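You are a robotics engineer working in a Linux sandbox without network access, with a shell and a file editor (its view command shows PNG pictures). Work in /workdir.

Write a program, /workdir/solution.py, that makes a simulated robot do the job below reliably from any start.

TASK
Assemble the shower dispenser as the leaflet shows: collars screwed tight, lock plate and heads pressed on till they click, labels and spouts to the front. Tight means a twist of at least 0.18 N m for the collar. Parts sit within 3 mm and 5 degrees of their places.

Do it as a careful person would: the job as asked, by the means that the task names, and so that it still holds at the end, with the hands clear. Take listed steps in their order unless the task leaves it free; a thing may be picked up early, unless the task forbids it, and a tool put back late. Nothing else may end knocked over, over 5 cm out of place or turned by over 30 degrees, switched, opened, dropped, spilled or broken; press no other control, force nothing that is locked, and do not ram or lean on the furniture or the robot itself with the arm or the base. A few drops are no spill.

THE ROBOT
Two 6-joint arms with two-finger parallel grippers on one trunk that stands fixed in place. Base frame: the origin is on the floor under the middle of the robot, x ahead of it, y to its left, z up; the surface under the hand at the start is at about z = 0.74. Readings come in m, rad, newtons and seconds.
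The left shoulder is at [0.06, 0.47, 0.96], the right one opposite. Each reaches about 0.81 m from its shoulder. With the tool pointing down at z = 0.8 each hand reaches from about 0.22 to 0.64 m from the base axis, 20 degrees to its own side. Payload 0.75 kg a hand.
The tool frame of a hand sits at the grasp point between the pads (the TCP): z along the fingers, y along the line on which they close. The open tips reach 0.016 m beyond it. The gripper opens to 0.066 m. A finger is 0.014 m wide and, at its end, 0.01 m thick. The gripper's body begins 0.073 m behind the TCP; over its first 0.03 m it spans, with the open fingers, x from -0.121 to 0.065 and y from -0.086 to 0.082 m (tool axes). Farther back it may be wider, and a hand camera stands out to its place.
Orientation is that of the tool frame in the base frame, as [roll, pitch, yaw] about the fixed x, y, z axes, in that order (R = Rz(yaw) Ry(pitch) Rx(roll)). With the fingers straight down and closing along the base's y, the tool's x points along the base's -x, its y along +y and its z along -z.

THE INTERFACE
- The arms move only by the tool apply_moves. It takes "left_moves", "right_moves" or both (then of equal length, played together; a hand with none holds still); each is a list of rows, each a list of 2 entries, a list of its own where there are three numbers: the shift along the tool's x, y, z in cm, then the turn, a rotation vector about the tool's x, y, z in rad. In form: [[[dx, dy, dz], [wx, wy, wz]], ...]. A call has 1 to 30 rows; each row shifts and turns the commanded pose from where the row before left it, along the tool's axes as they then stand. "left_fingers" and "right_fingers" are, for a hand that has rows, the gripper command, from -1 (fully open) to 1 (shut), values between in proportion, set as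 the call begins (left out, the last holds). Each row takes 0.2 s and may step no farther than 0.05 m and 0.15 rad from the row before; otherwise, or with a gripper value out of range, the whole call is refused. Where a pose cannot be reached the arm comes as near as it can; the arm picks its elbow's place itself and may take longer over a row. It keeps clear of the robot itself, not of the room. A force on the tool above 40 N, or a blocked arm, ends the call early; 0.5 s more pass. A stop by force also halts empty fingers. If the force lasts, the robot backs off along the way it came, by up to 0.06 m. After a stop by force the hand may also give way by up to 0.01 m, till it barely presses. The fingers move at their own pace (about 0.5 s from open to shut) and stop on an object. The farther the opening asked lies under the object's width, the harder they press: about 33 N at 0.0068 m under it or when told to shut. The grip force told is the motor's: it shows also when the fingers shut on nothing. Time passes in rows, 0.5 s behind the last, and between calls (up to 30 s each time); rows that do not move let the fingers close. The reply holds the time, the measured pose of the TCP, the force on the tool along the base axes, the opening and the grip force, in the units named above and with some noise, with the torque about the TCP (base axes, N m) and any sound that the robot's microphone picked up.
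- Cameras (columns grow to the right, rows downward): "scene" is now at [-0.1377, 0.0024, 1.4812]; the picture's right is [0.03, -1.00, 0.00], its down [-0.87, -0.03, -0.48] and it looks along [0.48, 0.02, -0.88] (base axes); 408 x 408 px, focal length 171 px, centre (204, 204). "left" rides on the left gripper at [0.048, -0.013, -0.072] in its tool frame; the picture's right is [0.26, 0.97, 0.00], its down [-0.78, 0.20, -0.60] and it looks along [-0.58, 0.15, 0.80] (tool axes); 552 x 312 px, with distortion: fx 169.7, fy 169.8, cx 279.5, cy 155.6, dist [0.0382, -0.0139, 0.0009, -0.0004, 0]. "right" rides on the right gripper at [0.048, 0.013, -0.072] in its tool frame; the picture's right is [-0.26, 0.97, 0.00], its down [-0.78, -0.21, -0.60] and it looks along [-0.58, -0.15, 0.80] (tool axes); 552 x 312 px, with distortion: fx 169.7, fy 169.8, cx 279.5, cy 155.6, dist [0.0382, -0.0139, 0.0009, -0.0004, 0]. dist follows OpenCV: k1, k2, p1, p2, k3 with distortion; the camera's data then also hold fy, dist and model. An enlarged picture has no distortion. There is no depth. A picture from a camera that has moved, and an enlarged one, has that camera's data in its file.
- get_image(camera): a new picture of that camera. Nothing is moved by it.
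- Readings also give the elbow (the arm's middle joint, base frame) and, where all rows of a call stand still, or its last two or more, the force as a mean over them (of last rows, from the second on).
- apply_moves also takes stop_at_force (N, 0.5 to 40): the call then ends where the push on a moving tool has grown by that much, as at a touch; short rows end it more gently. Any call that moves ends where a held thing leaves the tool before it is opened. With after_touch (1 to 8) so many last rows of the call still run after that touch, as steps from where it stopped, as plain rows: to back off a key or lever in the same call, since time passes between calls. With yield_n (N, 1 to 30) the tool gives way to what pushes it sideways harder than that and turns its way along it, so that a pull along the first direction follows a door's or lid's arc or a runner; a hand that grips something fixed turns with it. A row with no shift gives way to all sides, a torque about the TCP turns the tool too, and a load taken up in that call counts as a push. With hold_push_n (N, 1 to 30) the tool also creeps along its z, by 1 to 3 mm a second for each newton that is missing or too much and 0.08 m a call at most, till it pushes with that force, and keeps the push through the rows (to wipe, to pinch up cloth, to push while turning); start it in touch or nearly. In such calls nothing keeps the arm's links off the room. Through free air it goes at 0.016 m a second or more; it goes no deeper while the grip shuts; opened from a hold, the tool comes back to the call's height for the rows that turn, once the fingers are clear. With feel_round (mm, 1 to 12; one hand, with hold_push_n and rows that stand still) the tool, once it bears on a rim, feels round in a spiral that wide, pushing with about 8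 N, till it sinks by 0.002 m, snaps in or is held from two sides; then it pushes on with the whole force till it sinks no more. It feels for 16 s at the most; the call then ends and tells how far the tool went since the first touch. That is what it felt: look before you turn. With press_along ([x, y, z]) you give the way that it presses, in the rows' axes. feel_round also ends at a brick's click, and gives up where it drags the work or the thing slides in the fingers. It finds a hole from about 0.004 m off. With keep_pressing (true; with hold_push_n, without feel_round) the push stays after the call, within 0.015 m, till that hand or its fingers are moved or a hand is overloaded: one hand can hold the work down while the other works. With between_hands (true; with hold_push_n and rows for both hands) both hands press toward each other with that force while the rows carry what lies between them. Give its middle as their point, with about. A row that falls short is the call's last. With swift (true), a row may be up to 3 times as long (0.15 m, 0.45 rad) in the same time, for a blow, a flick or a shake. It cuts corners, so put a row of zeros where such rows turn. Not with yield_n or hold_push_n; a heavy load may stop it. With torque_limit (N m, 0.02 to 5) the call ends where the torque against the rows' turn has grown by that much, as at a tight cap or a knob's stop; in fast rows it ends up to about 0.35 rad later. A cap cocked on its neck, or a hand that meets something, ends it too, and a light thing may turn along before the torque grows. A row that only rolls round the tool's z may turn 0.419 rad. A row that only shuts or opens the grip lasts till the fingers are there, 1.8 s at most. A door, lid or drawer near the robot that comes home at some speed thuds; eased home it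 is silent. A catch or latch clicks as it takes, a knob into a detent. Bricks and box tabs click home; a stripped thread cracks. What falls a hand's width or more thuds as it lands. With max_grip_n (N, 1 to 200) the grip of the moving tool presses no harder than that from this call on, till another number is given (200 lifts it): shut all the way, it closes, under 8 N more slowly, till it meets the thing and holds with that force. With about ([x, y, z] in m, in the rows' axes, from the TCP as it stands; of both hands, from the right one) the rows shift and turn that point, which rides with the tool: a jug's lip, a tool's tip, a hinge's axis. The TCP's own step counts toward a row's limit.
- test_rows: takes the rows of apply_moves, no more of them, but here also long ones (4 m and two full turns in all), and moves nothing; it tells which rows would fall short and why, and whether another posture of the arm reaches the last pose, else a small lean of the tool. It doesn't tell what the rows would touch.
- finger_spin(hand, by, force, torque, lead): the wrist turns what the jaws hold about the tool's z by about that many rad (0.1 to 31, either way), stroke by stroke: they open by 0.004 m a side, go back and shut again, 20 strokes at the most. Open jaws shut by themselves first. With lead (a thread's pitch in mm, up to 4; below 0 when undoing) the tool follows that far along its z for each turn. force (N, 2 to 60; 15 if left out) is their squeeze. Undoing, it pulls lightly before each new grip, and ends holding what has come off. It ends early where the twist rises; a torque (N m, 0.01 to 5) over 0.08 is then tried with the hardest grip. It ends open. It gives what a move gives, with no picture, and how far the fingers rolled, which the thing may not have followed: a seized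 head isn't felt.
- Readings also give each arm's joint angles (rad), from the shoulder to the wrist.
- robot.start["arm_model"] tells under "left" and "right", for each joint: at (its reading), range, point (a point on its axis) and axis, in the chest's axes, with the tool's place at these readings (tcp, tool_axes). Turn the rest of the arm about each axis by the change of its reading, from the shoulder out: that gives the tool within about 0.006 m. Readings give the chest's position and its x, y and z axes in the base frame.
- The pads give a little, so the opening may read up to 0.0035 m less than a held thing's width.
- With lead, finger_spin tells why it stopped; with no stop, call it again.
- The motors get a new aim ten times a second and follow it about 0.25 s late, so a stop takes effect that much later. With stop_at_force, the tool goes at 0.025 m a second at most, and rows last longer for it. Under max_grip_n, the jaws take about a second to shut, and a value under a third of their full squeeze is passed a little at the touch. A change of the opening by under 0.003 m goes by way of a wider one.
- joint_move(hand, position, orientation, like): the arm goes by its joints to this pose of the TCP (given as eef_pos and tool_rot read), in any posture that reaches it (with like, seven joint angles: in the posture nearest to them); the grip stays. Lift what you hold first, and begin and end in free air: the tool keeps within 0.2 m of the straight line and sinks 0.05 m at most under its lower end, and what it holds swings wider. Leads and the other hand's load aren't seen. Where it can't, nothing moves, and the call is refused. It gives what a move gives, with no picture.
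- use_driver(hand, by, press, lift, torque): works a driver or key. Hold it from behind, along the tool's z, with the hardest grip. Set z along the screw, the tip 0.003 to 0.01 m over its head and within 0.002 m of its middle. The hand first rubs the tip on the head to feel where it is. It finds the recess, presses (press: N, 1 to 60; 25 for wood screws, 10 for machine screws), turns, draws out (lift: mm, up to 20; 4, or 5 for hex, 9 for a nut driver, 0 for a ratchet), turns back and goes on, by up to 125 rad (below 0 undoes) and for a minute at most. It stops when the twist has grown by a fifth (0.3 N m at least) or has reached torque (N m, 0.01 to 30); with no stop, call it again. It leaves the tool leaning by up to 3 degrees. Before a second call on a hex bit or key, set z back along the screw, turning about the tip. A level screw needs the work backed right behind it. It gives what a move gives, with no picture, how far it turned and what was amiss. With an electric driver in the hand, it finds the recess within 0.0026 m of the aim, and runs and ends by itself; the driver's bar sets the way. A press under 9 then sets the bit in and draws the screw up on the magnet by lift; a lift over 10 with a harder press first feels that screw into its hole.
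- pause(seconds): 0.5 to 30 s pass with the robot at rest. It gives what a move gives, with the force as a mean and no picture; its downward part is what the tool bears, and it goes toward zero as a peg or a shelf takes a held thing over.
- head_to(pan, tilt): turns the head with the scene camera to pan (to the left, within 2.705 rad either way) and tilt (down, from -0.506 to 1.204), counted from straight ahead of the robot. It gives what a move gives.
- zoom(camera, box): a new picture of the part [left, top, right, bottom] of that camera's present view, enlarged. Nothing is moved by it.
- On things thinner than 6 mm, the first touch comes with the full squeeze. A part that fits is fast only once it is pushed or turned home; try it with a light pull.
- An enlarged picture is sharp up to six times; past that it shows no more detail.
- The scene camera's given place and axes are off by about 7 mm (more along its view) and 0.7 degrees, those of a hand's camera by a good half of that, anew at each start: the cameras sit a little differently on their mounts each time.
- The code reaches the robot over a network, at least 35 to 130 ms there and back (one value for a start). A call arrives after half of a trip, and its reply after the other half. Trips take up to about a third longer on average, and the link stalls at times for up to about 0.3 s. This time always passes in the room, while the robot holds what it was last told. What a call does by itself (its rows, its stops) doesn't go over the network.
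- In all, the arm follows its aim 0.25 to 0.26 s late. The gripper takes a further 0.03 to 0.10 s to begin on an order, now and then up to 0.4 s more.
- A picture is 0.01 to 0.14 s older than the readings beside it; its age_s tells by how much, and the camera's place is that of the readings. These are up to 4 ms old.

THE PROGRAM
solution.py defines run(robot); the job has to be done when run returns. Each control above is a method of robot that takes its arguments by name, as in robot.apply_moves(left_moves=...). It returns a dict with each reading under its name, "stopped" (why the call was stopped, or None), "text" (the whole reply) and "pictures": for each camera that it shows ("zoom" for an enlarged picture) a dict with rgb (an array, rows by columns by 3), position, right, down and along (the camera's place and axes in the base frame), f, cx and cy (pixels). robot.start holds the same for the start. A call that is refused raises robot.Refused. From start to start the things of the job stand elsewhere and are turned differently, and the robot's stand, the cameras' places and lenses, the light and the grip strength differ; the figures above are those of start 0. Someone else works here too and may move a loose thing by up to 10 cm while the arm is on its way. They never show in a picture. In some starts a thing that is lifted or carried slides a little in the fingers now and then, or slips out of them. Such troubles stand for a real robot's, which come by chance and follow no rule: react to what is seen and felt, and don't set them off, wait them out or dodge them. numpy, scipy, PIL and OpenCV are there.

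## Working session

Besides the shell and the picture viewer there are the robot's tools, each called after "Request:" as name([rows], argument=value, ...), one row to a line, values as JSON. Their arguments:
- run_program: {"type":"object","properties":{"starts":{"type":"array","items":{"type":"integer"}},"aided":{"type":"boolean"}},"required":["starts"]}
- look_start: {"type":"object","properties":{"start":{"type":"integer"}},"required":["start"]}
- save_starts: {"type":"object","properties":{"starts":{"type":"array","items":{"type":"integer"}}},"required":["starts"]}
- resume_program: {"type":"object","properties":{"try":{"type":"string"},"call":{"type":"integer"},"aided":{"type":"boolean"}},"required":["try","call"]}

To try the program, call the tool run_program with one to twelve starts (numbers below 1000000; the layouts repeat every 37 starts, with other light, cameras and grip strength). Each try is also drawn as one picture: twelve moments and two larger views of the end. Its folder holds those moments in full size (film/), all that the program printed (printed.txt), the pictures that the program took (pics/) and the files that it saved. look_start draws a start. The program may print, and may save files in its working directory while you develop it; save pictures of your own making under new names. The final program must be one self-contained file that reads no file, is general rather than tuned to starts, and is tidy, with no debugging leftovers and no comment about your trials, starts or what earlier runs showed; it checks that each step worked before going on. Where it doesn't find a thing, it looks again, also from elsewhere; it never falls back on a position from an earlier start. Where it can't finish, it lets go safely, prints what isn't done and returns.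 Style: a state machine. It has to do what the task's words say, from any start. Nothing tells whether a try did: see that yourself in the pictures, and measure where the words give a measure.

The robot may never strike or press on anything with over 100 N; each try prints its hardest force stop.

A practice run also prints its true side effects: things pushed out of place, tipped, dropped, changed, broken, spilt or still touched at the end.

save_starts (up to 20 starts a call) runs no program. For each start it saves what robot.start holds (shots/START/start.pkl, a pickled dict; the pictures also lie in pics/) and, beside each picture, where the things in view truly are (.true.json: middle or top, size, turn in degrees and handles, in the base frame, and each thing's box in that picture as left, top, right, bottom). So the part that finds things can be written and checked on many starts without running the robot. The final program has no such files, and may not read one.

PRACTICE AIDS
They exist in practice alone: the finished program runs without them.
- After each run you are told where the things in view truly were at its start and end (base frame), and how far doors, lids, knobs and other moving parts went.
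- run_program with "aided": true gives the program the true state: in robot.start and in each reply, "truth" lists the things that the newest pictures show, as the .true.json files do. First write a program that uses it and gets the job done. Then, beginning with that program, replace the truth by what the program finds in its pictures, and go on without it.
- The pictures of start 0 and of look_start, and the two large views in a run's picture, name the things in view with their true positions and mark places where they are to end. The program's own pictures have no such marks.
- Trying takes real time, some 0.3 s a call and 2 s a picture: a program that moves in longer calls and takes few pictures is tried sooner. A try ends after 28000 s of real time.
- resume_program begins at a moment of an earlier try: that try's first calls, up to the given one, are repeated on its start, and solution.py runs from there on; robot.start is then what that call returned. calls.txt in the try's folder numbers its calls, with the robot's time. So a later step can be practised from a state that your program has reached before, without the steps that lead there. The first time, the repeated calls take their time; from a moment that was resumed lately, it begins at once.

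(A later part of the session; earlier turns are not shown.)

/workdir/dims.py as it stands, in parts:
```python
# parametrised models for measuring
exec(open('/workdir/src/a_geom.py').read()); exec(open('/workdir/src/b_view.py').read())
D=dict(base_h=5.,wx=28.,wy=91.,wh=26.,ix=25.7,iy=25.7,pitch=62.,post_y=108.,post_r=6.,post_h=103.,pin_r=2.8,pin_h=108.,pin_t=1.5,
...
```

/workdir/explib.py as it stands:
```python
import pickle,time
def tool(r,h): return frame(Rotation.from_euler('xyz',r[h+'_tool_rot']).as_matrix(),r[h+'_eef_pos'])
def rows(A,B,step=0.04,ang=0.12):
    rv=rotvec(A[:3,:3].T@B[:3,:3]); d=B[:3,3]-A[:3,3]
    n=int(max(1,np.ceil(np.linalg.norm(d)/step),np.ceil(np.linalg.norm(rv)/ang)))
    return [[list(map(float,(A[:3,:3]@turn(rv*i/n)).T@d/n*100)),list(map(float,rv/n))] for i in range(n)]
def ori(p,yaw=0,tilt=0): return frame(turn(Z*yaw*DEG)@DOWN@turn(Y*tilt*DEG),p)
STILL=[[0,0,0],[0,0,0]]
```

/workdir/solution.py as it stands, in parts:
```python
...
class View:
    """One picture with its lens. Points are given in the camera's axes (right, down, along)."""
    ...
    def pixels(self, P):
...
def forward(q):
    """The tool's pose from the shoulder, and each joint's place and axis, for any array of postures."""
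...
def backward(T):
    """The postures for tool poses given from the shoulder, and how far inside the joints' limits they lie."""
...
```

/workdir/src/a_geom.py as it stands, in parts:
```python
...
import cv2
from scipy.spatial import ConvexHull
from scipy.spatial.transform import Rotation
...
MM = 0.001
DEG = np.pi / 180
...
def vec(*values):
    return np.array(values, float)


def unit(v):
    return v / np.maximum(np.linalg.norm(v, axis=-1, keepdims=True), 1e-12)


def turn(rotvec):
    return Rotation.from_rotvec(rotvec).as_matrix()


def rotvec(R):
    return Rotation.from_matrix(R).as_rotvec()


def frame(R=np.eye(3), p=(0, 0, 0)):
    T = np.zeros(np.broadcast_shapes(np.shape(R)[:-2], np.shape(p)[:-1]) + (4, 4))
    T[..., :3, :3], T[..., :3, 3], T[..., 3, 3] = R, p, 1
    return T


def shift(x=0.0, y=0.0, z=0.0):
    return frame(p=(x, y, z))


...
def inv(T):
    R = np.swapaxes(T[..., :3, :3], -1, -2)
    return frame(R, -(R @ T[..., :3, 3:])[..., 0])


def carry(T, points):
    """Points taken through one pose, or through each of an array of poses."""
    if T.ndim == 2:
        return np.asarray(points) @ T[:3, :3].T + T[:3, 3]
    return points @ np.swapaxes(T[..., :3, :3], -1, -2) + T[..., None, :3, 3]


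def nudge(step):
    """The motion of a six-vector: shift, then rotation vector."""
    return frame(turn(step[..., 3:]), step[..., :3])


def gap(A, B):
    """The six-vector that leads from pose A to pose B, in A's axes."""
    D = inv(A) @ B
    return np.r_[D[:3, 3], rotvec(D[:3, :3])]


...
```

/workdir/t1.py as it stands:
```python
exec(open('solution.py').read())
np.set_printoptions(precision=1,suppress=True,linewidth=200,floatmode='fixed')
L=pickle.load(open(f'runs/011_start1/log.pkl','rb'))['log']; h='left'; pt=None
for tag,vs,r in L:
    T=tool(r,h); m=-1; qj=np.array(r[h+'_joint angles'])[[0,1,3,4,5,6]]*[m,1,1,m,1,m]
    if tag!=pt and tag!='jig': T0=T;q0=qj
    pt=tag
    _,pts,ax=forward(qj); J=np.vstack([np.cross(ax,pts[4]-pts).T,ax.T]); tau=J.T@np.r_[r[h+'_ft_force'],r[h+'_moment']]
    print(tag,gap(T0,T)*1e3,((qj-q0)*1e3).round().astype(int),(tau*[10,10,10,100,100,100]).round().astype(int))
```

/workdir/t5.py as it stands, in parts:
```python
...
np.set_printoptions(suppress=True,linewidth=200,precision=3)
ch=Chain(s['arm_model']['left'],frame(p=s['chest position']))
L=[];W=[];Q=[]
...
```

```bash
cd /workdir; sed -i 's/010_start1/011_start1/' t1.py; python3 t1.py | sed 's/  */ /g'
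```

```text
p [0.0 0.0 0.0 0.0 0.0 0.0] [0 0 0 0 0 0] [ 3 36 -9 9 38 -3]
roll [0.0 0.0 0.0 0.0 0.0 0.0] [0 0 0 0 0 0] [ 3 19 1 4 9 0]
roll [ 0.0 -0.1 -0.0 0.0 0.0 0.0] [0 0 0 0 0 0] [ 5 20 0 5 6 0]
roll [ 0.0 -0.1 -0.1 0.0 0.0 0.0] [0 0 0 0 0 0] [-2 16 -2 3 8 0]
roll [ 0.1 -0.1 -0.2 -0.1 -0.0 2.0] [0 0 0 0 1 3] [ -2 13 3 -6 -42 -2]
roll [ 0.1 -0.1 -0.3 -0.1 -0.0 2.0] [0 0 0 0 1 3] [ 1 15 6 -5 -38 -4]
roll [ 0.1 -0.1 -0.4 -0.1 -0.0 2.0] [ 0 0 -2 0 1 3] [ 2 12 4 -4 -38 1]
roll [-0.3 -0.1 -0.4 0.9 -2.0 4.0] [ 0 0 -2 0 1 3] [ 2 15 5 -7 -36 -2]
roll [-0.3 -0.1 -0.6 0.9 -2.0 4.0] [ 0 -2 -2 0 1 5] [ 6 13 3 -4 -22 -5]
roll [-0.3 -0.1 -0.6 0.8 -2.0 6.2] [ 0 -2 -2 0 1 5] [ 0 12 2 -3 -12 0]
roll [-0.3 -0.1 -0.7 0.8 -2.0 6.2] [ 0 -2 -2 0 1 5] [ 2 13 2 -5 -15 -3]
roll [-0.3 -0.1 -0.8 -0.4 -2.0 7.2] [ 0 -2 -2 0 1 6] [ -3 9 0 -6 -12 -2]
roll [-0.3 -0.2 -0.9 -0.4 -2.0 7.2] [ 0 -2 -2 0 1 6] [ 6 10 2 -5 -17 -4]
roll [-0.3 -0.2 -0.9 -0.5 -2.0 11.2] [ 0 -2 -2 0 1 10] [ 5 12 1 -4 -15 -1]
roll [ 0.0 -0.5 -1.2 -0.5 -2.0 11.2] [ 0 -2 -2 0 1 10] [ 0 11 1 -4 -17 -4]
roll [ 0.0 -0.5 -1.3 0.5 -2.0 16.2] [ 0 -2 -2 0 1 15] [ 0 15 3 -6 -16 -8]
roll [ 0.0 -0.5 -1.4 0.5 -2.0 16.2] [ 0 -2 -2 0 1 15] [ 0 12 1 -4 -15 -5]
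roll [ 0.0 -0.5 -1.4 -0.8 -2.0 20.2] [-2 -2 -2 0 1 19] [ 0 14 -14 -4 27 -5]
roll [ 0.1 -0.5 -1.4 -0.8 -2.0 20.2] [-2 -2 -2 0 1 19] [ 1 12 -3 -2 13 -1]
roll [ 0.1 -0.6 -1.4 -0.8 -2.0 20.2] [-2 -2 -2 0 1 19] [ 4 12 -1 -5 13 -3]
roll [ 0.1 -0.6 -1.5 -0.8 -2.0 21.2] [-2 -2 -2 0 1 20] [ 2 11 -2 -2 13 -1]
roll [ 0.1 -0.6 -1.5 -0.8 -2.0 21.2] [-2 -4 -2 0 1 20] [ 1 9 -3 -6 11 -2]
roll [ 0.2 -0.6 -1.5 0.1 -2.0 26.2] [-2 -4 -2 0 1 26] [ 0 11 -3 -3 13 1]
roll [ 0.2 -0.6 -1.5 -0.7 -4.0 26.2] [-2 -4 0 0 1 26] [ 3 8 -5 -3 15 -8]
roll [ 0.3 -0.6 -1.6 -0.7 -4.0 26.2] [-2 -4 0 0 1 26] [ 4 11 -2 -4 10 -3]
roll [ 0.3 -0.6 -1.6 -0.7 -4.0 26.2] [-2 -4 0 0 1 26] [ 2 12 -2 -4 9 -2]
roll [ 0.3 -0.6 -1.6 -0.7 -4.0 26.2] [-2 -4 0 0 1 26] [-3 10 -2 -6 13 -5]
roll [ 0.3 -0.6 -1.7 -0.7 -4.0 26.2] [-2 -4 0 0 1 26] [-3 16 0 -5 9 -4]
roll [ 0.3 -0.6 -1.7 -1.0 -4.0 30.2] [-2 -4 0 0 1 27] [ 0 15 -1 -6 13 -1]
roll [ 0.3 -0.6 -1.7 -1.0 -4.0 30.2] [-2 -4 0 0 1 27] [ 2 15 1 -3 13 -2]
roll [ 0.3 -0.6 -1.7 -1.0 -4.0 30.2] [-2 -4 0 0 1 27] [ 5 11 -3 -6 10 -4]
roll [ 0.2 -0.5 -1.9 -1.0 -4.0 30.2] [-2 -4 0 0 1 27] [ 0 12 -2 -4 14 -3]
roll [ 0.2 -0.5 -1.9 -0.1 -4.0 33.2] [-2 -4 0 0 1 33] [-3 14 -2 -6 15 -2]
roll [ 0.2 -0.5 -1.9 -0.1 -4.0 33.2] [-2 -4 0 0 1 33] [-3 14 0 -3 10 -5]
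roll [ 0.2 -0.5 -2.0 -0.1 -4.0 33.2] [-2 -4 0 0 1 33] [-3 12 -2 -3 13 0]
roll [ 0.2 -0.5 -2.0 -1.3 -4.0 38.2] [-2 -6 0 0 1 38] [ 1 13 -1 -7 15 -3]
roll [ 0.2 -0.5 -2.0 -1.3 -4.0 38.2] [-2 -6 0 0 1 38] [ 3 11 -3 -8 14 1]
roll [ 0.2 -0.5 -2.1 -1.3 -4.0 38.2] [-2 -6 0 0 1 38] [ 4 13 0 -3 12 -1]
roll [ 0.2 -0.5 -2.1 -1.3 -4.0 38.2] [-2 -6 0 0 1 38] [-1 9 -3 -3 11 0]
roll [ 0.2 -0.5 -2.1 -1.3 -4.0 38.2] [-2 -6 0 0 1 38] [ 2 11 -2 -5 7 -5]
roll [ 0.3 -0.5 -2.2 -0.2 -4.0 44.2] [-2 -6 0 0 1 43] [-2 8 -4 -7 15 -3]
y [0.0 0.0 0.0 0.0 0.0 0.0] [0 0 0 0 0 0] [ 1 16 3 -3 16 -2]
y [0.0 0.0 0.0 0.0 0.0 0.0] [ 0 0 0 0 -1 0] [-4 10 -4 -5 12 -1]
y [0.0 0.0 0.0 0.0 0.0 0.0] [ 0 0 0 0 -1 0] [ 2 12 -1 -1 10 2]
y [ 0.0 0.0 -0.1 0.9 0.0 3.0] [ 0 0 2 0 -1 2] [-4 2 7 -5 -6 -7]
y [-0.1 0.0 -0.2 0.9 0.0 3.0] [ 0 0 0 0 -1 2] [ 2 14 -1 -4 6 -4]
y [ 0.0 0.0 -0.2 0.9 0.0 3.0] [ 0 0 0 0 -1 2] [-2 9 -1 -4 7 -4]
y [-0.1 0.3 -0.1 0.9 0.0 3.0] [ 0 0 0 0 -1 2] [ 2 7 -3 -9 4 -4]
y [-0.1 0.3 -0.1 -0.2 -0.0 2.0] [ 0 0 2 0 -1 2] [ 1 8 -4 -5 6 -7]
y [-0.1 0.3 -0.1 -0.2 -0.0 2.0] [ 0 -1 2 0 -1 2] [ 3 7 -3 -7 5 -1]
y [-0.1 0.3 -0.2 -0.2 -0.0 2.0] [ 0 -1 2 0 -1 2] [-1 8 -2 0 2 -2]
y [ 0.0 0.9 -0.4 -0.3 -0.0 3.0] [ 2 -1 2 0 -1 5] [ 3 9 -4 -2 28 1]
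y [ 0.0 0.9 -0.4 -0.3 -0.0 3.0] [ 2 -1 2 0 -1 5] [-2 9 -3 -8 26 -4]
y [ 0.1 0.9 -0.4 -0.3 -0.0 3.0] [ 2 -1 2 0 -1 5] [-2 11 -2 -2 26 -7]
y [ 0.1 1.0 -0.4 -0.3 -0.0 3.0] [ 2 -1 2 0 -1 5] [ 2 11 -2 -4 24 -5]
y [ 0.3 1.7 0.0 -0.3 -0.0 3.0] [ 3 -1 2 2 -1 7] [-3 7 -4 -3 26 -4]
y [ 0.3 1.8 0.0 -0.3 -0.0 3.0] [ 3 -1 2 2 -1 7] [ 2 5 -6 -4 22 -5]
y [ 0.3 1.8 0.0 -0.3 -0.0 3.0] [ 3 -1 2 2 -1 7] [ 3 7 -6 -6 19 -5]
y [ 0.4 1.8 0.0 -0.3 -0.0 3.0] [ 3 -1 2 2 -1 7] [-2 10 -3 -3 25 -3]
y [ 0.5 2.5 -0.1 -0.3 -0.0 3.0] [ 5 -1 2 2 -1 9] [ -5 5 12 -7 -23 -6]
y [ 0.4 2.5 -0.2 -0.3 -1.0 3.0] [ 5 -1 2 2 -1 9] [ -2 4 11 -5 -22 0]
y [ 0.4 2.5 -0.3 -0.3 -1.0 3.0] [ 5 -1 2 2 -1 9] [ 1 6 -5 -7 14 -4]
y [ 0.4 2.6 -0.3 -0.3 -1.0 3.0] [ 7 -1 2 2 -1 9] [ 4 -2 3 -2 -2 -1]
y [ 0.3 3.1 -0.2 -0.3 -1.0 3.0] [ 7 -1 2 2 -1 11] [-1 -2 5 -5 -4 -4]
y [ 0.3 3.4 -0.3 -0.3 -1.0 3.0] [ 9 -1 2 2 -1 11] [ 0 -1 4 1 -5 -4]
y [ 0.2 3.5 -0.4 -0.3 -1.0 3.0] [ 9 -1 2 2 -1 11] [-1 2 6 -1 -7 -6]
y [ 0.2 3.5 -0.4 -0.3 -1.0 3.0] [ 9 -1 2 2 -1 11] [ 0 1 5 -1 -5 0]
y [ 0.3 4.4 -0.8 -0.3 -1.0 3.0] [10 -1 2 2 -1 12] [ 0 2 -2 -2 2 -1]
y [ 0.3 4.4 -0.8 -0.3 -1.0 3.0] [10 -1 2 2 -1 12] [ 0 6 -2 -5 -2 -6]
y [ 0.3 4.4 -0.8 -0.3 -1.0 3.0] [10 -1 2 2 -1 12] [-1 7 0 -5 0 -6]
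y [ 0.3 4.4 -0.8 -0.3 -1.0 3.0] [10 -1 2 2 -1 12] [ 1 8 0 -6 1 -3]
y [ 0.2 5.4 -0.7 -0.3 -1.0 3.0] [12 -1 2 2 -1 14] [-7 6 0 -4 3 -6]
y [ 0.2 5.5 -0.7 -0.3 -1.0 3.0] [12 -1 2 2 -1 14] [ 0 6 0 -3 2 -2]
y [ 0.2 5.5 -0.7 -0.3 -1.0 3.0] [12 -3 2 2 -1 14] [-3 7 1 -3 -2 -7]
y [ 0.2 5.6 -0.7 -0.3 -1.0 3.0] [12 -3 2 2 -1 14] [ 4 2 -1 -3 1 -6]
y [ 0.2 5.6 -0.8 -0.3 -1.0 3.0] [12 -3 2 2 -1 14] [-5 6 1 -5 -2 -3]
y [ 0.2 5.6 -0.8 -0.3 -1.0 3.0] [12 -3 2 2 -1 14] [-4 5 0 -2 -2 -4]
y [ 0.2 5.6 -0.8 -0.3 -1.0 3.0] [12 -3 2 2 -1 14] [-2 -1 -5 -3 -3 -5]
y [ 0.2 6.5 -0.8 0.9 -3.0 3.0] [16 -3 2 2 -1 18] [-1 10 3 0 -3 -2]
y [ 0.2 6.5 -0.9 0.9 -3.0 3.0] [16 -3 2 2 -1 18] [ 0 4 -1 0 -4 -3]
y [ 0.2 6.5 -0.9 0.9 -3.0 3.0] [16 -3 2 2 -1 18] [-1 3 -2 -2 -4 2]
y [ 0.2 6.5 -0.9 -0.2 -3.0 2.0] [16 -3 2 2 -1 18] [ 0 6 1 -4 -2 -5]
y [ 0.2 6.6 -0.9 -0.1 -3.0 3.0] [16 -3 2 2 -1 18] [-3 8 -1 -3 23 -7]
y [ 0.2 6.6 -0.9 -0.1 -3.0 3.0] [16 -3 2 2 -1 18] [ 0 7 -1 -3 24 -5]
y [ 0.3 7.8 -1.0 1.0 -3.0 2.0] [17 -3 2 2 -1 19] [-2 -3 5 -2 7 -4]
y [ 0.3 7.8 -1.0 1.0 -3.0 2.0] [17 -3 2 2 -1 19] [ 3 5 -1 -3 20 -4]
y [ 0.3 7.8 -1.0 1.0 -3.0 2.0] [17 -3 2 2 -1 19] [ 0 2 -4 1 21 -3]
y [ 0.3 7.9 -1.0 1.0 -3.0 2.0] [17 -3 2 2 -1 19] [-2 7 -3 -1 20 -5]
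y [ 0.3 7.9 -1.0 1.0 -3.0 2.0] [17 -3 2 2 -1 19] [ 0 -1 -7 -2 14 1]
y [ 0.3 7.9 -1.0 1.0 -3.0 2.0] [17 -3 2 2 -1 19] [-2 5 -3 -3 14 -2]
y [ 0.4 9.2 -1.1 1.0 -3.0 2.0] [21 -3 2 2 -1 21] [-2 1 -5 -1 19 -2]
yb [0.0 0.0 0.0 0.0 0.0 0.0] [0 0 0 0 0 0] [-3 2 -2 -3 13 -3]
yb [0.0 0.0 0.0 0.0 0.0 0.0] [ 0 0 0 0 -2 0] [ 0 -5 5 1 3 -2]
yb [-0.1 0.0 -0.1 0.0 0.0 0.0] [ 0 0 0 0 -2 0] [-3 -3 7 -2 0 0]
yb [-0.1 0.0 -0.1 0.0 0.0 0.0] [ 0 0 0 0 -2 0] [ 4 -4 4 0 0 -2]
yb [-0.2 0.0 -0.2 0.0 0.0 0.0] [ 0 0 0 0 -2 0] [-1 -5 4 -6 0 -4]
yb [-0.2 0.0 -0.2 0.0 0.0 0.0] [ 0 0 0 0 -2 0] [ 0 0 -3 1 9 -3]
yb [-0.2 0.0 -0.2 0.0 0.0 0.0] [ 0 0 0 0 -2 0] [ 3 1 -3 1 5 -3]
yb [-0.2 0.0 -0.2 0.0 0.0 0.0] [ 0 0 0 0 -2 0] [ 2 7 3 1 14 6]
yb [-0.2 -0.1 -0.2 0.0 0.0 0.0] [ 0 0 0 0 -2 0] [ 3 -1 -4 -4 10 1]
yb [-0.2 -0.1 -0.2 0.0 0.0 0.0] [ 0 0 0 0 -2 0] [ 4 4 2 -2 -15 0]
yb [-0.2 -0.1 -0.2 0.0 0.0 0.0] [ 0 0 0 0 -2 0] [ 2 6 3 -1 -20 -1]
yb [-0.0 -0.7 -0.1 -0.0 0.0 1.0] [-2 0 0 0 0 0] [ 2 2 1 -2 -20 2]
yb [-0.0 -0.7 -0.2 -0.0 0.0 1.0] [-2 0 0 0 0 0] [ 0 4 -1 -4 8 1]
yb [-0.0 -0.7 -0.2 -0.0 0.0 1.0] [-2 0 0 0 0 0] [ 1 2 -3 -1 6 5]
yb [-0.0 -0.8 -0.2 -0.0 0.0 1.0] [-2 0 0 0 -2 0] [ 3 7 -2 1 9 0]
yb [-0.2 -1.7 -0.2 -0.0 0.0 1.0] [-4 0 0 0 -2 -2] [ 0 6 0 -1 9 3]
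yb [-0.2 -1.7 -0.2 -0.0 0.0 1.0] [-4 0 0 0 -2 -2] [ 3 2 -2 -3 10 -2]
yb [-0.2 -1.8 -0.2 -0.0 0.0 1.0] [-4 0 0 0 -2 -2] [-1 -1 -5 4 3 4]
yb [-0.2 -1.8 -0.2 -0.0 0.0 1.0] [-4 0 0 0 -2 -2] [ 1 0 -3 -3 4 4]
yb [-0.2 -2.4 -0.2 -0.0 0.0 1.0] [-5 0 0 0 -2 -3] [ 1 2 -2 -1 8 3]
yb [-0.2 -2.5 -0.2 -0.0 0.0 1.0] [-5 0 0 0 -2 -3] [ 2 -2 -4 -3 6 1]
yb [-0.2 -2.5 -0.2 -0.2 0.0 3.0] [-5 0 0 0 -2 -3] [ 0 1 -3 0 4 4]
yb [-0.2 -2.5 -0.2 -0.2 0.0 3.0] [-5 0 0 0 -2 -3] [ 1 1 -2 -1 6 4]
yb [-0.1 -3.1 -0.0 -0.2 0.0 3.0] [-7 0 0 0 -2 -5] [2 3 0 0 8 4]
yb [-0.1 -3.2 -0.0 -0.2 0.0 3.0] [-7 0 0 0 -2 -5] [ 3 1 -1 -1 7 2]
yb [-0.1 -3.2 -0.0 -0.2 0.0 3.0] [-7 0 0 0 -2 -5] [2 8 2 2 5 7]
yb [-0.1 -3.2 -0.0 -0.2 0.0 3.0] [-9 0 0 0 -2 -5] [-1 3 -2 1 6 1]
yb [-0.0 -3.2 0.0 -0.2 0.0 3.0] [-9 0 0 0 -2 -5] [ 1 7 1 -1 6 2]
yb [ 0.0 -4.2 -0.2 -0.2 0.0 3.0] [-11 0 0 0 -2 -7] [ 0 1 1 2 -20 4]
yb [ 0.0 -4.2 -0.2 -0.2 0.0 3.0] [-11 0 0 0 -2 -7] [ 3 3 -3 -1 5 2]
x [0.0 0.0 0.0 0.0 0.0 0.0] [0 0 0 0 0 0] [ 1 -3 -5 -3 8 2]
x [ 0.1 -0.0 0.0 0.0 0.0 0.0] [0 0 0 0 0 0] [-2 2 -2 -3 6 3]
x [ 0.1 -0.1 0.0 0.0 0.0 0.0] [0 0 0 0 0 0] [-3 3 -2 -1 6 0]
x [ 0.1 -0.1 0.0 0.0 0.0 0.0] [0 0 0 0 0 0] [ 4 8 -11 0 25 1]
x [ 0.2 -0.1 0.1 0.0 0.0 0.0] [0 0 2 0 0 0] [ 4 5 -11 -2 21 1]
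x [ 0.2 -0.1 0.2 0.0 0.0 0.0] [0 0 2 0 0 0] [-2 12 -8 -2 22 2]
x [ 1.2 -0.5 1.8 -0.8 5.0 0.0] [0 0 7 0 0 0] [ 6 18 -11 -1 41 -4]
x [ 1.3 -0.5 1.8 -0.8 5.0 0.0] [ 0 -2 7 0 0 0] [ 4 15 -11 2 40 2]
x [ 1.3 -0.5 1.9 -0.8 5.0 0.0] [ 0 -2 7 0 0 0] [ 0 12 -12 4 36 1]
x [ 1.4 -0.5 1.9 -0.8 5.0 0.0] [ 0 -2 7 0 0 0] [ 0 17 -12 -2 22 3]
x [ 1.5 -0.6 1.9 -0.8 5.0 0.0] [ 0 -2 9 0 -2 0] [-1 20 -9 -2 25 1]
x [ 1.6 -0.6 2.0 -0.8 5.0 0.0] [ 0 -2 9 0 -2 0] [ -1 13 -12 -1 24 5]
x [ 2.9 -0.5 3.3 -0.0 11.0 -0.0] [ 0 -2 14 0 -2 0] [ 2 28 -10 -4 37 3]
x [ 3.0 -0.5 3.4 -0.8 9.0 -0.0] [ 0 -2 14 0 -2 0] [ 3 24 -11 5 41 1]
x [ 3.3 -0.5 3.6 -0.8 10.0 0.0] [ 0 -2 16 0 -2 0] [-2 31 -9 -2 33 6]
x [ 3.3 -0.5 3.6 -0.8 10.0 0.0] [ 0 -4 16 0 -2 0] [ 1 26 -12 -2 32 0]
x [ 3.9 -0.7 4.3 -0.8 12.0 0.0] [ 0 -4 19 0 -4 0] [ 1 30 -11 2 41 0]
x [ 4.0 -0.7 4.3 -0.8 12.0 0.0] [ 0 -4 19 0 -4 0] [ 5 27 -11 -3 38 0]
x [ 4.1 -0.7 4.3 -0.8 12.0 0.0] [ 0 -4 19 0 -4 0] [ 2 26 -11 -2 37 -1]
x [ 4.3 -0.7 4.4 -0.8 12.0 0.0] [ 0 -4 19 0 -4 0] [-3 32 -9 -1 32 6]
x [ 4.3 -0.7 4.4 -0.8 12.0 0.0] [ 0 -5 21 0 -4 0] [ -2 28 -14 -2 25 0]
x [ 5.0 -0.8 4.4 -0.8 14.0 0.0] [ 0 -5 22 0 -4 0] [ -1 27 -15 0 41 -1]
x [ 5.6 -0.7 4.7 0.2 12.0 -0.0] [ 0 -7 26 0 -5 0] [ 2 32 -12 -2 38 1]
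x [ 5.7 -0.8 4.7 0.2 12.0 -0.0] [ 0 -7 26 0 -5 0] [ 0 31 -10 0 41 4]
x [ 6.0 -0.8 4.7 0.2 12.0 -0.0] [ 0 -9 28 0 -7 0] [ 2 35 -10 0 40 2]
x [ 6.1 -0.8 4.7 0.2 12.0 -0.0] [ 0 -9 29 0 -7 0] [-2 32 -9 -2 42 0]
x [ 6.3 -0.8 4.7 0.2 12.0 -0.0] [ 0 -11 31 0 -7 0] [-1 35 -8 1 39 6]
x [ 6.6 -0.8 4.8 0.2 12.0 -0.0] [ 0 -11 33 0 -7 0] [ 0 31 -12 1 39 2]
x [ 6.9 -0.9 4.9 0.2 12.0 -0.0] [ 0 -12 35 0 -9 0] [ -2 30 -13 3 39 -2]
x [ 7.2 -0.9 5.0 0.2 12.0 -0.0] [ 0 -14 36 0 -9 0] [ 2 33 -12 2 36 2]
x [ 7.8 -0.7 5.0 0.2 12.0 -0.0] [ 0 -14 38 0 -11 0] [ -1 31 -12 1 37 2]
x [ 7.8 -0.7 4.9 0.2 12.0 -0.0] [ 0 -16 38 0 -11 0] [ 2 31 -11 -4 37 -1]
x [ 8.2 -0.8 5.0 0.2 12.0 -0.0] [ 0 -16 40 0 -11 0] [ -2 30 -13 -5 42 -4]
x [ 8.5 -1.1 5.1 0.2 12.0 -0.0] [ 0 -18 42 0 -11 0] [ 1 30 -11 -1 41 1]
x [ 8.6 -1.1 5.0 0.2 12.0 -0.0] [ 0 -18 42 0 -12 0] [-2 35 -9 0 40 1]
x [ 9.0 -1.1 5.0 0.2 12.0 -0.0] [ 0 -19 43 0 -12 0] [ 1 33 -11 0 38 0]
x [ 9.6 -0.9 4.9 0.2 12.0 -0.0] [ 0 -21 45 0 -12 0] [ 2 31 -11 1 38 3]
x [ 9.9 -0.9 4.7 0.2 12.0 -0.0] [ 0 -23 47 0 -12 0] [ 1 27 -12 -6 41 -4]
x [10.0 -0.9 4.6 0.2 12.0 -0.0] [ 0 -23 49 0 -12 0] [ 1 27 -13 -3 36 2]
x [10.2 -1.0 4.3 0.2 12.0 -0.0] [ 0 -25 49 0 -12 0] [ 2 30 -13 -3 37 -1]
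x [10.3 -1.1 4.2 0.2 12.0 -0.0] [ 0 -25 49 0 -12 0] [ 0 27 -13 -3 36 2]
x [11.5 -1.2 4.0 0.2 11.0 -0.0] [ 0 -28 56 0 -16 0] [ 0 26 -14 1 37 0]
x [11.5 -1.2 4.0 0.2 11.0 -0.0] [ 0 -30 56 0 -16 0] [ -1 26 -13 -1 37 2]
x [11.6 -1.2 4.0 0.2 11.0 -0.0] [ 0 -30 56 0 -16 0] [ 3 29 -9 -1 36 -2]
x [11.8 -1.2 4.2 0.2 11.0 -0.0] [ 0 -30 57 0 -18 0] [ 2 29 -12 1 41 -1]
x [11.9 -1.2 4.2 0.2 11.0 -0.0] [ 0 -30 57 0 -18 0] [ 4 28 -10 0 36 1]
x [12.9 -1.0 4.8 0.2 11.0 -0.0] [ 0 -33 64 0 -19 0] [ 2 26 -14 -2 36 -6]
x [13.0 -1.0 4.7 0.2 11.0 -0.0] [ 0 -33 64 0 -19 0] [ 0 30 -5 4 18 0]
x [13.1 -1.0 4.7 0.2 11.0 -0.0] [ 0 -33 64 0 -19 0] [ 1 31 -5 2 18 3]
x [13.2 -1.0 4.5 0.2 11.0 -0.0] [ 0 -35 64 0 -19 0] [-2 33 -8 2 18 0]
```

```bash
cd /workdir; cat > src/d_arm.py <<'E'
# ---------------------------------------------------------------- one arm: where it truly is, and how to move it

STILL = [[0.0, 0.0, 0.0], [0.0, 0.0, 0.0]]
OPEN = 66 * MM


def spread(*deviations):
    """A covariance from deviations in mm (three) and degrees (three)."""
    return np.diag((vec(*deviations) * np.repeat([MM, DEG], 3)) ** 2)


class Drift:
    """How far the tool lies from where the motors read it: a Gaussian process over the arm's postures, made of
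    offsets of the mount, the joints and the tool, of sag, and of a local rest."""

    SIZES = np.r_[[8 * MM] * 3, [0.6 * DEG] * 3, [0.5 * DEG] * 6, [3 * MM] * 3, [2.5 * DEG] * 3, [1.5 * DEG] * 3]
    LOCAL = spread(1.5, 1.5, 1.5, 0.5, 0.5, 0.5)

    def __init__(self):
        self.postures, self.errors, self.noise = np.zeros((0, 6)), np.zeros((0, 6)), []
        self.basis, self.weights, self.precision = np.zeros((0, len(self.SIZES))), np.zeros(0), np.zeros((0, 0))

    def terms(self, q):
        T, places, axes = forward(q)
        R, p = T[..., :3, :3], T[..., :3, 3]
        eye, zero = np.broadcast_to(np.eye(3), R.shape), np.zeros(R.shape)
        joints = np.concatenate([np.cross(axes, p[..., None, :] - places), axes], -1)
        Rt = np.swapaxes(R, -1, -2)
        rows = [np.concatenate([eye, zero], -1), np.concatenate([np.cross(eye, p[..., None, :]), eye], -1), joints,
                np.concatenate([Rt, zero], -1), np.concatenate([zero, Rt], -1),
                joints[..., [1, 2, 4], :] * joints[..., [1, 2, 4], 2:3]]
        return np.swapaxes(np.concatenate(rows, -2), -1, -2) * self.SIZES

    def kinship(self, q):
        return np.exp(-np.linalg.norm((q[..., None, :] - self.postures) * vec(1, 1, 1, 0.6, 0.6, 0.4), axis=-1) / 0.7)

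    def learn(self, q, error, noise):
        self.postures, self.errors = np.vstack([self.postures, q])[-60:], np.vstack([self.errors, error])[-60:]
        self.noise = [older + self.LOCAL * 0.004 for older in self.noise[-59:]] + [noise]
        self.basis = np.vstack(self.terms(self.postures))
        K = self.basis @ self.basis.T + np.kron(self.kinship(self.postures), self.LOCAL) + block_diag(*self.noise)
        self.precision = np.linalg.inv(K)
        self.weights = self.precision @ self.errors.ravel()

    def mean(self, q):
        return (self.terms(q) @ (self.basis.T @ self.weights)
                + self.kinship(q) @ self.weights.reshape(-1, 6) @ self.LOCAL)

    def doubt(self, q):
        terms = self.terms(q)
        link = terms @ self.basis.T + np.kron(self.kinship(q), self.LOCAL)
        return terms @ terms.T + 1.02 * self.LOCAL - link @ self.precision @ link.T


class Arm:
    """Poses are those of the real tool in the board's frame; postures are what the motors read."""

    def __init__(self, robot, side):
        self.robot, self.side = robot, side
        self.sign = 1 if side == 'left' else -1
        chest = frame(np.array(robot.start['chest axes']).T, robot.start['chest position'])
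        self.shoulder = shift(*carry(chest, robot.start['arm_model'][side]['point'][1]))
        self.mount = self.shoulder
        self.drift = Drift()
        self.slack = np.zeros(6)
        self.read(robot.start)

    def read(self, reply):
        R = Rotation.from_euler('xyz', reply[self.side + '_tool_rot']).as_matrix()
        self.told = frame(R, reply[self.side + '_eef_pos'])
        self.q = backward(inv(self.shoulder) @ self.told)[0]
        self.width = reply[self.side + '_width']
        self.force = vec(*reply[self.side + '_ft_force'])
        self.reply = reply

    def pose(self, q=None):
        q = self.q if q is None else q
        return self.mount @ nudged(forward(q)[0], self.drift.mean(q))

    def posture(self, T, rounds=3):
        T = inv(self.mount) @ T
        q, room = backward(T)
        for _ in range(rounds):
            q, room = backward(nudged(T, -self.drift.mean(q)))
        return q, room

    @staticmethod
    def play(q):
        """Half the band in which friction holds each joint still; the shoulder's grows with its load."""
        reach = np.linalg.norm(forward(q)[0][:2, 3])
        return vec(1.8, 26 * reach, 6.0, 2.0, 3.2, 2.0) * 1e-3

    def follow(self, path, width=None, **options):
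        """Plays a list of postures. Each joint is aimed beyond its goal by its play, so that it gets there."""
        aims, last, slack = [self.q + self.slack], self.q, self.slack
        for q in path:
            moves = np.abs(q - last) > 0.8e-3
            slack = np.where(moves, np.sign(q - last) * self.play(q), slack)
            if len(aims) == 1 and len(path) > 1:
                aims.append(last + slack)
            last = np.where(moves, q, last)
            aims.append(last + slack)
        rows = []
        poses = forward(np.array(aims))[0]
        for A, B in zip(poses, poses[1:]):
            step = gap(A, B)
            n = int(max(np.linalg.norm(step[:3]) / 0.049, np.linalg.norm(step[3:]) / 0.148)) + 1
            rows += [[(100 / n * turn(-step[3:] * i / n) @ step[:3]).tolist(), (step[3:] / n).tolist()] for i in range(n)]
        for i in range(0, len(rows), 30):
            if self.call(rows[i:i + 30], width, **options)['stopped']:
                self.slack = np.zeros(6)
                return False
        play = self.play(self.q)
        self.slack = np.where(np.abs(self.q - aims[0] + self.slack) > 2.5e-3, slack, np.clip(aims[-1] - self.q, -play, play))
        return True

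    def call(self, rows, width=None, **options):
        options[self.side + '_moves'] = rows
        if width is not None:
            options[self.side + '_fingers'] = float(np.clip(1 - 2 * width / OPEN, -1, 1))
        self.read(self.robot.apply_moves(**options))
        return self.reply

    def line(self, goal, step=8 * MM):
        """The postures along a straight way from here to a pose."""
        here = self.pose()
        way = offset(here, goal)
        n = int(max(np.linalg.norm(way[:3]) / step, np.linalg.norm(way[3:]) / 0.1)) + 1
        return self.posture(nudged(here, way * np.arange(1, n + 1)[:, None] / n))

    def miss(self, goal, point=(0, 0, 0)):
        """What is left to go: the shift of a point that rides with the tool, and the turn."""
        here = self.pose()
        return carry(goal, point) - carry(here, point), offset(here, goal)[3:]

    def settle(self, goal, point=(0, 0, 0), across=1.0 * MM, height=1.5 * MM, angle=0.8 * DEG, tries=8):
        for _ in range(tries):
            away, askew = self.miss(goal, point)
            if np.linalg.norm(away[:2]) < across and abs(away[2]) < height and np.linalg.norm(askew) < angle:
                return True
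            q, room = self.posture(goal)
            if room < -0.08 or not self.follow([q]):
                return False
        return False
E
python3 - <<'E'
s=open('/workdir/src/a_geom.py').read()
s=s.replace("from scipy.spatial import ConvexHull","from scipy.linalg import block_diag\nfrom scipy.spatial import ConvexHull")
s=s.replace('''def nudge(step):
    """The motion of a six-vector: shift, then rotation vector."""
    return frame(turn(step[..., 3:]), step[..., :3])
''','''def nudged(T, step):
    """A pose shifted and turned about its own origin by a six-vector, given in the outer axes."""
    R = turn(step[..., 3:].reshape(-1, 3)).reshape(step.shape[:-1] + (3, 3))
    return frame(R @ T[..., :3, :3], T[..., :3, 3] + step[..., :3])


def offset(A, B):
    """The six-vector by which A is nudged to B."""
    return np.r_[B[:3, 3] - A[:3, 3], rotvec(B[:3, :3] @ A[:3, :3].T)]
''')
open('/workdir/src/a_geom.py','w').write(s)
E
cat > exp.py <<'E'
def run(robot):
    rng=np.random.default_rng(1); LOG=[]; S=[]
    truth={}
    def note(r):
        for t in r.get('truth',[]): truth[(t['name'],tuple(np.round(t['centre'],2)))]=t
    note(robot.start)
    B=np.array([t for t in truth.values() if t['name']=='dispenser bracket'][0]['centre'])*[1,1,0]+[0,0,.75]
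    arms={h:Arm(robot,h) for h in('left','right')}
    def go(a,T):
        g,m=a.posture(T)
        if m<0.05: return False
        n=int(np.abs(g-a.q).sum()/0.2)+1
        a.follow([a.q+(g-a.q)*(i+1)/n for i in range(n)]); return True
    def pic(cam,box=None,a=None,tag=''):
        r=robot.get_image(camera=cam) if box is None else robot.zoom(camera=cam,box=[int(x) for x in box])
        note(r); p=r['pictures'][cam if box is None else 'zoom']
        LOG.append(dict(cam=cam,tag=tag,pic=p,read=None if a is None else {k:v for k,v in a.reply.items() if k not in('pictures','truth')})); return p
    for a in arms.values(): go(a,ori([.2,a.sign*.58,1.12],a.sign*20))
    robot.head_to(pan=0.0,tilt=0.9)
    v=View(pic('scene',tag='full')); pic('scene',[112,112,296,296],tag='half')
    for x0,x1 in((-110,130),(120,360)):
        for y0,y1 in((-410,-130),(-140,140),(130,420)):
            P=np.array([[x,y,z] for x in(x0,x1) for y in(y0,y1) for z in(0,60)])*MM+B
            uv=v.pixels(carry(inv(v.told),P)); c=(uv.min(0)+uv.max(0))/2; h=max(34,(uv.max(0)-uv.min(0)).max()/2)
            pic('scene',np.r_[c-h,c+h],tag='tile')
    for h,spots in(('left',(((.12,.27,.24),-20,0),((.07,.08,.2),-60,0),((.27,.3,.26),10,-15))),('right',(((.13,-.27,.16),20,0),((.03,-.15,.19),70,0),((.1,-.05,.2),20,-20)))):
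        a=arms[h]
        for k,(p,yaw,tilt) in enumerate(spots):
            p=B+p; p[0]=min(p[0],.58); T=ori(p,yaw,tilt)
            while a.posture(T)[1]<0.15: T[:2,3]+=0.01*unit(a.shoulder[:2,3]-T[:2,3])
            go(a,T)
            for i in range(7):
                S.append((h,k,i,np.r_[a.miss(T)])); a.follow([a.posture(T)[0]])
            pic(h,a=a,tag='look')
            if k==0:
                pic(h,[160,80,400,216],a=a,tag='own'); a.call([STILL]*3,16*MM); pic(h,[160,80,400,216],a=a,tag='own'); a.call([STILL]*2,OPEN)
        go(a,ori([.2,a.sign*.58,1.12],a.sign*20))
    pickle.dump(dict(log=LOG,settle=S,B=B,truth=list(truth.values()),start={k:v for k,v in robot.start.items() if k!='pictures'}),open('log.pkl','wb'))
E
cat src/[a-d]*.py explib.py exp.py > solution.py
```

```text
(no output)
```

Request:
run_program(starts=[37,38,39,40], aided=true)

```text
start 37: the program ran to its end; ended at 86 s after 75 calls; force stops 0; side effects: none; picture: runs/012_start37/film.png
truly, at the start (base frame, m): shampoo bottle middle [0.586, 0.184, 0.765], turned -156.0 degrees; pump middle [0.465, 0.29, 0.816], turned -90.0 degrees; conditioner bottle middle [0.334, 0.373, 0.803], turned 80.0 degrees; pump middle [0.465, 0.23, 0.816], turned -90.0 degrees; body wash bottle middle [0.249, 0.365, 0.803], turned 38.0 degrees; pump middle [0.465, 0.17, 0.816], turned -90.0 degrees; collar middle [0.29, -0.205, 0.758], turned -90.0 degrees; pump head middle [0.478, -0.24, 0.758], turned 104.0 degrees; collar middle [0.29, -0.265, 0.758], turned -90.0 degrees; pump head middle [0.441, -0.285, 0.772], turned -90.0 degrees; collar middle [0.29, -0.325, 0.758], turned -90.0 degrees; pump head middle [0.441, -0.345, 0.772], turned -90.0 degrees; lock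 plate middle [0.46, -0.04, 0.766], turned -90.0 degrees; dispenser bracket middle [0.295, -0.01, 0.806], turned -90.0 degrees; dispenser parts board middle [0.365, -0.01, 0.792], turned -90.0 degrees; leaflet middle [0.708, 0.022, 0.873], turned -98.0 degrees
truly, at the end (base frame, m): shampoo bottle middle [0.586, 0.184, 0.765], turned -156.0 degrees; pump middle [0.465, 0.29, 0.816], turned -90.0 degrees; conditioner bottle middle [0.334, 0.373, 0.803], turned 80.0 degrees; pump middle [0.465, 0.23, 0.816], turned -90.0 degrees; body wash bottle middle [0.249, 0.365, 0.803], turned 38.0 degrees; pump middle [0.465, 0.17, 0.816], turned -90.0 degrees; collar middle [0.29, -0.205, 0.758], turned -90.0 degrees; pump head middle [0.478, -0.24, 0.758], turned 104.0 degrees; collar middle [0.29, -0.265, 0.758], turned -90.0 degrees; pump head middle [0.441, -0.285, 0.772], turned -90.0 degrees; collar middle [0.29, -0.325, 0.758], turned -90.0 degrees; pump head middle [0.441, -0.345, 0.772], turned -90.0 degrees; lock plate middle [0.46, -0.04, 0.766], turned -90.0 degrees; yellow cloth middle [0.369, 0.515, 0.746]

start 38: the program ran to its end; ended at 86 s after 75 calls; force stops 0; side effects: none; picture: runs/012_start38/film.png
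truly, at the start (base frame, m): shampoo bottle middle [0.329, 0.112, 0.803], turned 126.0 degrees; pump middle [0.515, 0.24, 0.816], turned -90.0 degrees; conditioner bottle middle [0.44, 0.076, 0.803], turned 80.0 degrees; pump middle [0.515, 0.18, 0.816], turned -90.0 degrees; body wash bottle middle [0.267, 0.232, 0.803], turned 12.0 degrees; pump middle [0.515, 0.12, 0.816], turned -90.0 degrees; collar middle [0.34, -0.255, 0.758], turned -90.0 degrees; pump head middle [0.491, -0.275, 0.772], turned -90.0 degrees; collar middle [0.327, -0.317, 0.758], turned 38.0 degrees; pump head middle [0.491, -0.335, 0.772], turned -90.0 degrees; collar middle [0.34, -0.375, 0.758], turned -90.0 degrees; pump head middle [0.491, -0.395, 0.772], turned -90.0 degrees; lock plate middle [0.51, -0.09, 0.766], turned -90.0 degrees; dispenser bracket middle [0.345, -0.06, 0.806], turned -90.0 degrees; dispenser parts board middle [0.415, -0.06, 0.792], turned -90.0 degrees
truly, at the end (base frame, m): shampoo bottle middle [0.329, 0.112, 0.803], turned 126.0 degrees; pump middle [0.515, 0.24, 0.816], turned -90.0 degrees; conditioner bottle middle [0.44, 0.076, 0.803], turned 80.0 degrees; pump middle [0.515, 0.18, 0.816], turned -90.0 degrees; body wash bottle middle [0.267, 0.232, 0.803], turned 12.0 degrees; pump middle [0.515, 0.12, 0.816], turned -90.0 degrees; collar middle [0.34, -0.255, 0.758], turned -90.0 degrees; pump head middle [0.491, -0.275, 0.772], turned -90.0 degrees; collar middle [0.327, -0.317, 0.758], turned 38.0 degrees; pump head middle [0.491, -0.335, 0.772], turned -90.0 degrees; collar middle [0.34, -0.375, 0.758], turned -90.0 degrees; pump head middle [0.491, -0.395, 0.772], turned -90.0 degrees; lock plate middle [0.51, -0.09, 0.766], turned -90.0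 degrees; yellow cloth middle [0.419, 0.465, 0.746]

start 39: the program ran to its end; ended at 83 s after 76 calls; force stops 0; side effects: none; picture: runs/012_start39/film.png
truly, at the start (base frame, m): shampoo bottle middle [0.49, 0.471, 0.803], turned 96.0 degrees; pump middle [0.515, 0.39, 0.816], turned -90.0 degrees; conditioner bottle middle [0.261, 0.049, 0.803], turned -44.0 degrees; pump middle [0.515, 0.33, 0.816], turned -90.0 degrees; body wash bottle middle [0.628, 0.292, 0.765], turned -60.0 degrees; pump middle [0.515, 0.27, 0.816], turned -90.0 degrees; collar middle [0.34, -0.105, 0.758], turned -90.0 degrees; pump head middle [0.491, -0.125, 0.772], turned -90.0 degrees; collar middle [0.34, -0.165, 0.758], turned -90.0 degrees; pump head middle [0.491, -0.185, 0.772], turned -90.0 degrees; collar middle [0.34, -0.225, 0.758], turned -90.0 degrees; pump head middle [0.491, -0.245, 0.772], turned -90.0 degrees; lock plate middle [0.51, 0.06, 0.766], turned -90.0 degrees; dispenser bracket middle [0.345, 0.09, 0.806], turned -90.0 degrees; dispenser parts board middle [0.415, 0.09, 0.792], turned -90.0 degrees; yellow cloth middle [0.419, 0.615, 0.746]
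truly, at the end (base frame, m): shampoo bottle middle [0.49, 0.471, 0.803], turned 96.0 degrees; pump middle [0.515, 0.39, 0.816], turned -90.0 degrees; conditioner bottle middle [0.261, 0.049, 0.803], turned -44.0 degrees; body wash bottle middle [0.628, 0.292, 0.765], turned -60.0 degrees; collar middle [0.34, -0.105, 0.758], turned -90.0 degrees; pump head middle [0.491, -0.125, 0.772], turned -90.0 degrees; collar middle [0.34, -0.165, 0.758], turned -90.0 degrees; pump head middle [0.491, -0.185, 0.772], turned -90.0 degrees; collar middle [0.34, -0.225, 0.758], turned -90.0 degrees; pump head middle [0.491, -0.245, 0.772], turned -90.0 degrees; lock plate middle [0.51, 0.06, 0.766], turned -90.0 degrees; yellow cloth middle [0.419, 0.615, 0.746]

start 40: the program ran to its end; ended at 82 s after 75 calls; force stops 0; side effects: none; picture: runs/012_start40/film.png
truly, at the start (base frame, m): shampoo bottle middle [0.7, 0.247, 0.765], turned 119.0 degrees; conditioner bottle middle [0.506, 0.134, 0.803], turned -11.0 degrees; pump middle [0.565, 0.18, 0.816], turned -90.0 degrees; body wash bottle middle [0.389, 0.236, 0.803], turned 40.0 degrees; collar middle [0.377, -0.254, 0.758], turned -82.0 degrees; pump head middle [0.541, -0.275, 0.772], turned -90.0 degrees; collar middle [0.39, -0.315, 0.758], turned -90.0 degrees; pump head middle [0.541, -0.335, 0.772], turned -90.0 degrees; collar middle [0.39, -0.375, 0.758], turned -90.0 degrees; lock plate middle [0.56, -0.09, 0.766], turned -90.0 degrees; dispenser bracket middle [0.395, -0.06, 0.806], turned -90.0 degrees; dispenser parts board middle [0.465, -0.06, 0.792], turned -90.0 degrees; yellow cloth middle [0.469, 0.465, 0.746]; leaflet middle [0.775, -0.115, 0.873], turned -81.0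 degrees
truly, at the end (base frame, m): shampoo bottle middle [0.7, 0.247, 0.765], turned 119.0 degrees; pump middle [0.565, 0.24, 0.816], turned -90.0 degrees; conditioner bottle middle [0.506, 0.134, 0.803], turned -11.0 degrees; pump middle [0.565, 0.18, 0.816], turned -90.0 degrees; body wash bottle middle [0.389, 0.236, 0.803], turned 40.0 degrees; pump middle [0.565, 0.12, 0.816], turned -90.0 degrees; collar middle [0.377, -0.254, 0.758], turned -82.0 degrees; pump head middle [0.541, -0.275, 0.772], turned -90.0 degrees; collar middle [0.39, -0.315, 0.758], turned -90.0 degrees; pump head middle [0.541, -0.335, 0.772], turned -90.0 degrees; collar middle [0.39, -0.375, 0.758], turned -90.0 degrees; pump head middle [0.56, -0.412, 0.76], turned -70.0 degrees; lock plate middle [0.56, -0.09, 0.766], turned -90.0 degrees
```

```bash
cd /workdir; ls runs; cat > t1.py <<'E'
exec(open('solution.py').read())
import glob
np.set_printoptions(precision=1,suppress=True,linewidth=200,floatmode='fixed')
A=[]
for f in sorted(glob.glob('runs/012*/log.pkl')):
    A+=[s[3] for s in pickle.load(open(f,'rb'))['settle']]
A=np.array(A).reshape(-1,7,6)*1e3
for a in A: print(np.linalg.norm(a[:,:2],axis=1),a[:,2],np.linalg.norm(a[:,3:],axis=1))
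E
python3 t1.py
```

```text
002_start1
004_start0
005_start0
006_start0
006_start20
007_start0
008_start0
009_start1
009_start4
010_start1
011_start1
012_start37
012_start38
012_start39
012_start40
[2.5 2.0 1.4 1.8 1.8 0.5 0.9] [ 6.1  0.7 -0.4  0.0  0.3 -0.2  0.5] [24.8  2.2  3.4  3.0  3.0  2.2  4.4]
[1.1 0.7 1.8 1.0 0.1 0.7 1.1] [ 2.3  0.6 -1.8  0.3  1.5 -0.3 -0.6] [14.3  3.5 12.1  4.3  2.1  3.1  3.4]
[1.7 0.4 0.9 1.6 0.6 0.2 1.4] [ 4.0  0.0 -0.9 -0.2  0.8  0.1 -2.0] [21.2  2.3  4.8  5.6  6.2  4.4  9.9]
[4.5 0.4 0.9 0.7 0.4 0.7 0.8] [ 6.8  1.6 -0.3 -1.0  0.0  1.3 -1.4] [24.4  5.5  5.6  4.6  4.9  4.1  5.4]
[3.1 0.1 0.2 0.3 1.3 0.4 0.4] [ 0.2 -0.2 -0.1 -0.2 -0.3  0.4 -0.6] [14.4  3.9  2.0  3.6  4.8  4.6  3.3]
[1.0 2.7 1.0 1.1 1.2 0.8 0.9] [ 4.3 -0.4 -0.3  0.4  0.0 -0.3 -1.0] [13.4  2.4  4.2  4.0  1.5  4.2  9.0]
[3.1 2.3 1.2 1.1 0.6 0.2 1.0] [ 7.5  1.2 -1.2 -1.2  0.8 -0.1 -1.0] [22.7  6.2  5.6  3.7  3.8  6.6  2.2]
[1.6 2.0 0.9 0.5 1.0 0.5 0.9] [ 2.0  0.9 -8.0  6.8  3.0 -1.8  4.2] [14.8  3.1  9.1 10.6 10.6  3.7  3.9]
[1.9 2.9 1.4 1.2 0.6 0.2 0.1] [ 0.7  0.4  0.7  1.3 -1.4  0.2  0.7] [11.9  3.8  2.6  8.7  8.9  4.3  4.6]
[0.4 0.4 0.4 1.5 1.6 0.7 1.0] [ 2.9  1.3 -1.2 -0.5  1.4  0.5  0.1] [18.9  5.8  6.1  8.4  6.3  4.3  8.0]
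[0.2 1.0 0.9 0.2 0.1 0.5 1.1] [-0.6  0.8  0.0 -0.5 -0.6 -0.9  0.2] [10.8  5.7  2.8  0.4  1.3  4.6  3.3]
[2.6 1.2 1.0 1.6 1.9 0.8 2.1] [ 4.0 -1.5  1.1  2.3 -2.6  0.0  1.6] [10.0 10.6  4.6  8.0  5.2  7.1  7.8]
[5.1 0.2 1.5 1.4 1.4 1.2 1.5] [ 2.1  2.8  0.1 -0.4 -1.1  2.8 -0.5] [17.2  8.9  7.6  4.1  8.4  7.5  3.6]
[1.7 1.3 1.6 0.5 0.6 0.5 0.6] [-0.1  1.4  0.9 -0.6 -0.6 -0.7  0.4] [5.6 4.3 4.5 5.4 2.1 2.1 1.6]
[1.3 2.7 0.4 0.3 1.0 1.3 1.2] [ 5.3 -0.4 -1.7  1.1  0.5 -1.7  0.4] [17.0  4.4  3.8  5.0  6.2  2.1  3.9]
[4.4 4.0 1.6 2.5 1.1 1.1 1.1] [12.1  0.3 -0.3 -0.4 -0.4  0.0  0.0] [32.6  9.7  6.6  2.2  5.0  2.1  2.1]
[3.1 2.6 1.3 2.2 1.8 1.0 1.2] [ 0.4 -0.8  1.1  0.2 -0.3  0.4  0.1] [12.2  3.5  3.8  6.2  8.2  2.5  5.7]
[2.8 0.2 1.2 1.0 0.5 0.6 1.4] [ 2.1 -1.4  0.7  0.5  0.8 -0.7 -0.2] [2.6 2.6 6.0 6.8 2.7 6.0 5.8]
[1.7 4.7 1.4 1.6 1.2 0.5 1.4] [ 9.7  1.8 -1.6  0.7  1.3  0.9 -2.6] [25.9  3.4  8.6  6.2  3.4  5.4  9.6]
[5.6 3.9 2.7 0.5 0.7 0.5 0.4] [ 1.2 -0.4  0.5  0.2  1.0 -0.1 -1.1] [12.8  8.0  8.3  2.6  4.3  5.5 10.7]
[3.0 1.1 0.8 1.0 0.5 1.3 0.4] [ 1.1  1.6 -0.6 -1.8  0.3  0.5  0.8] [ 8.1  5.6  2.2 10.9  9.6  7.9  4.9]
[5.0 2.4 1.0 0.9 0.3 0.9 0.3] [ 8.3  2.1  1.7  0.6 -0.3 -1.6 -0.8] [25.5  5.8  3.0  2.2  4.3  7.1  3.0]
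[1.1 0.9 0.9 0.6 0.9 0.1 1.5] [ 0.5 -0.9 -0.5  0.7  1.0 -0.1 -2.7] [ 7.9  4.3  2.8  5.4  3.0  1.9 11.6]
[2.7 1.2 0.8 0.8 1.3 2.4 0.9] [ 4.8  0.6 -1.0  1.8  1.1 -1.0 -1.4] [18.7  8.5  4.8  4.4  7.0  9.2  5.0]
```

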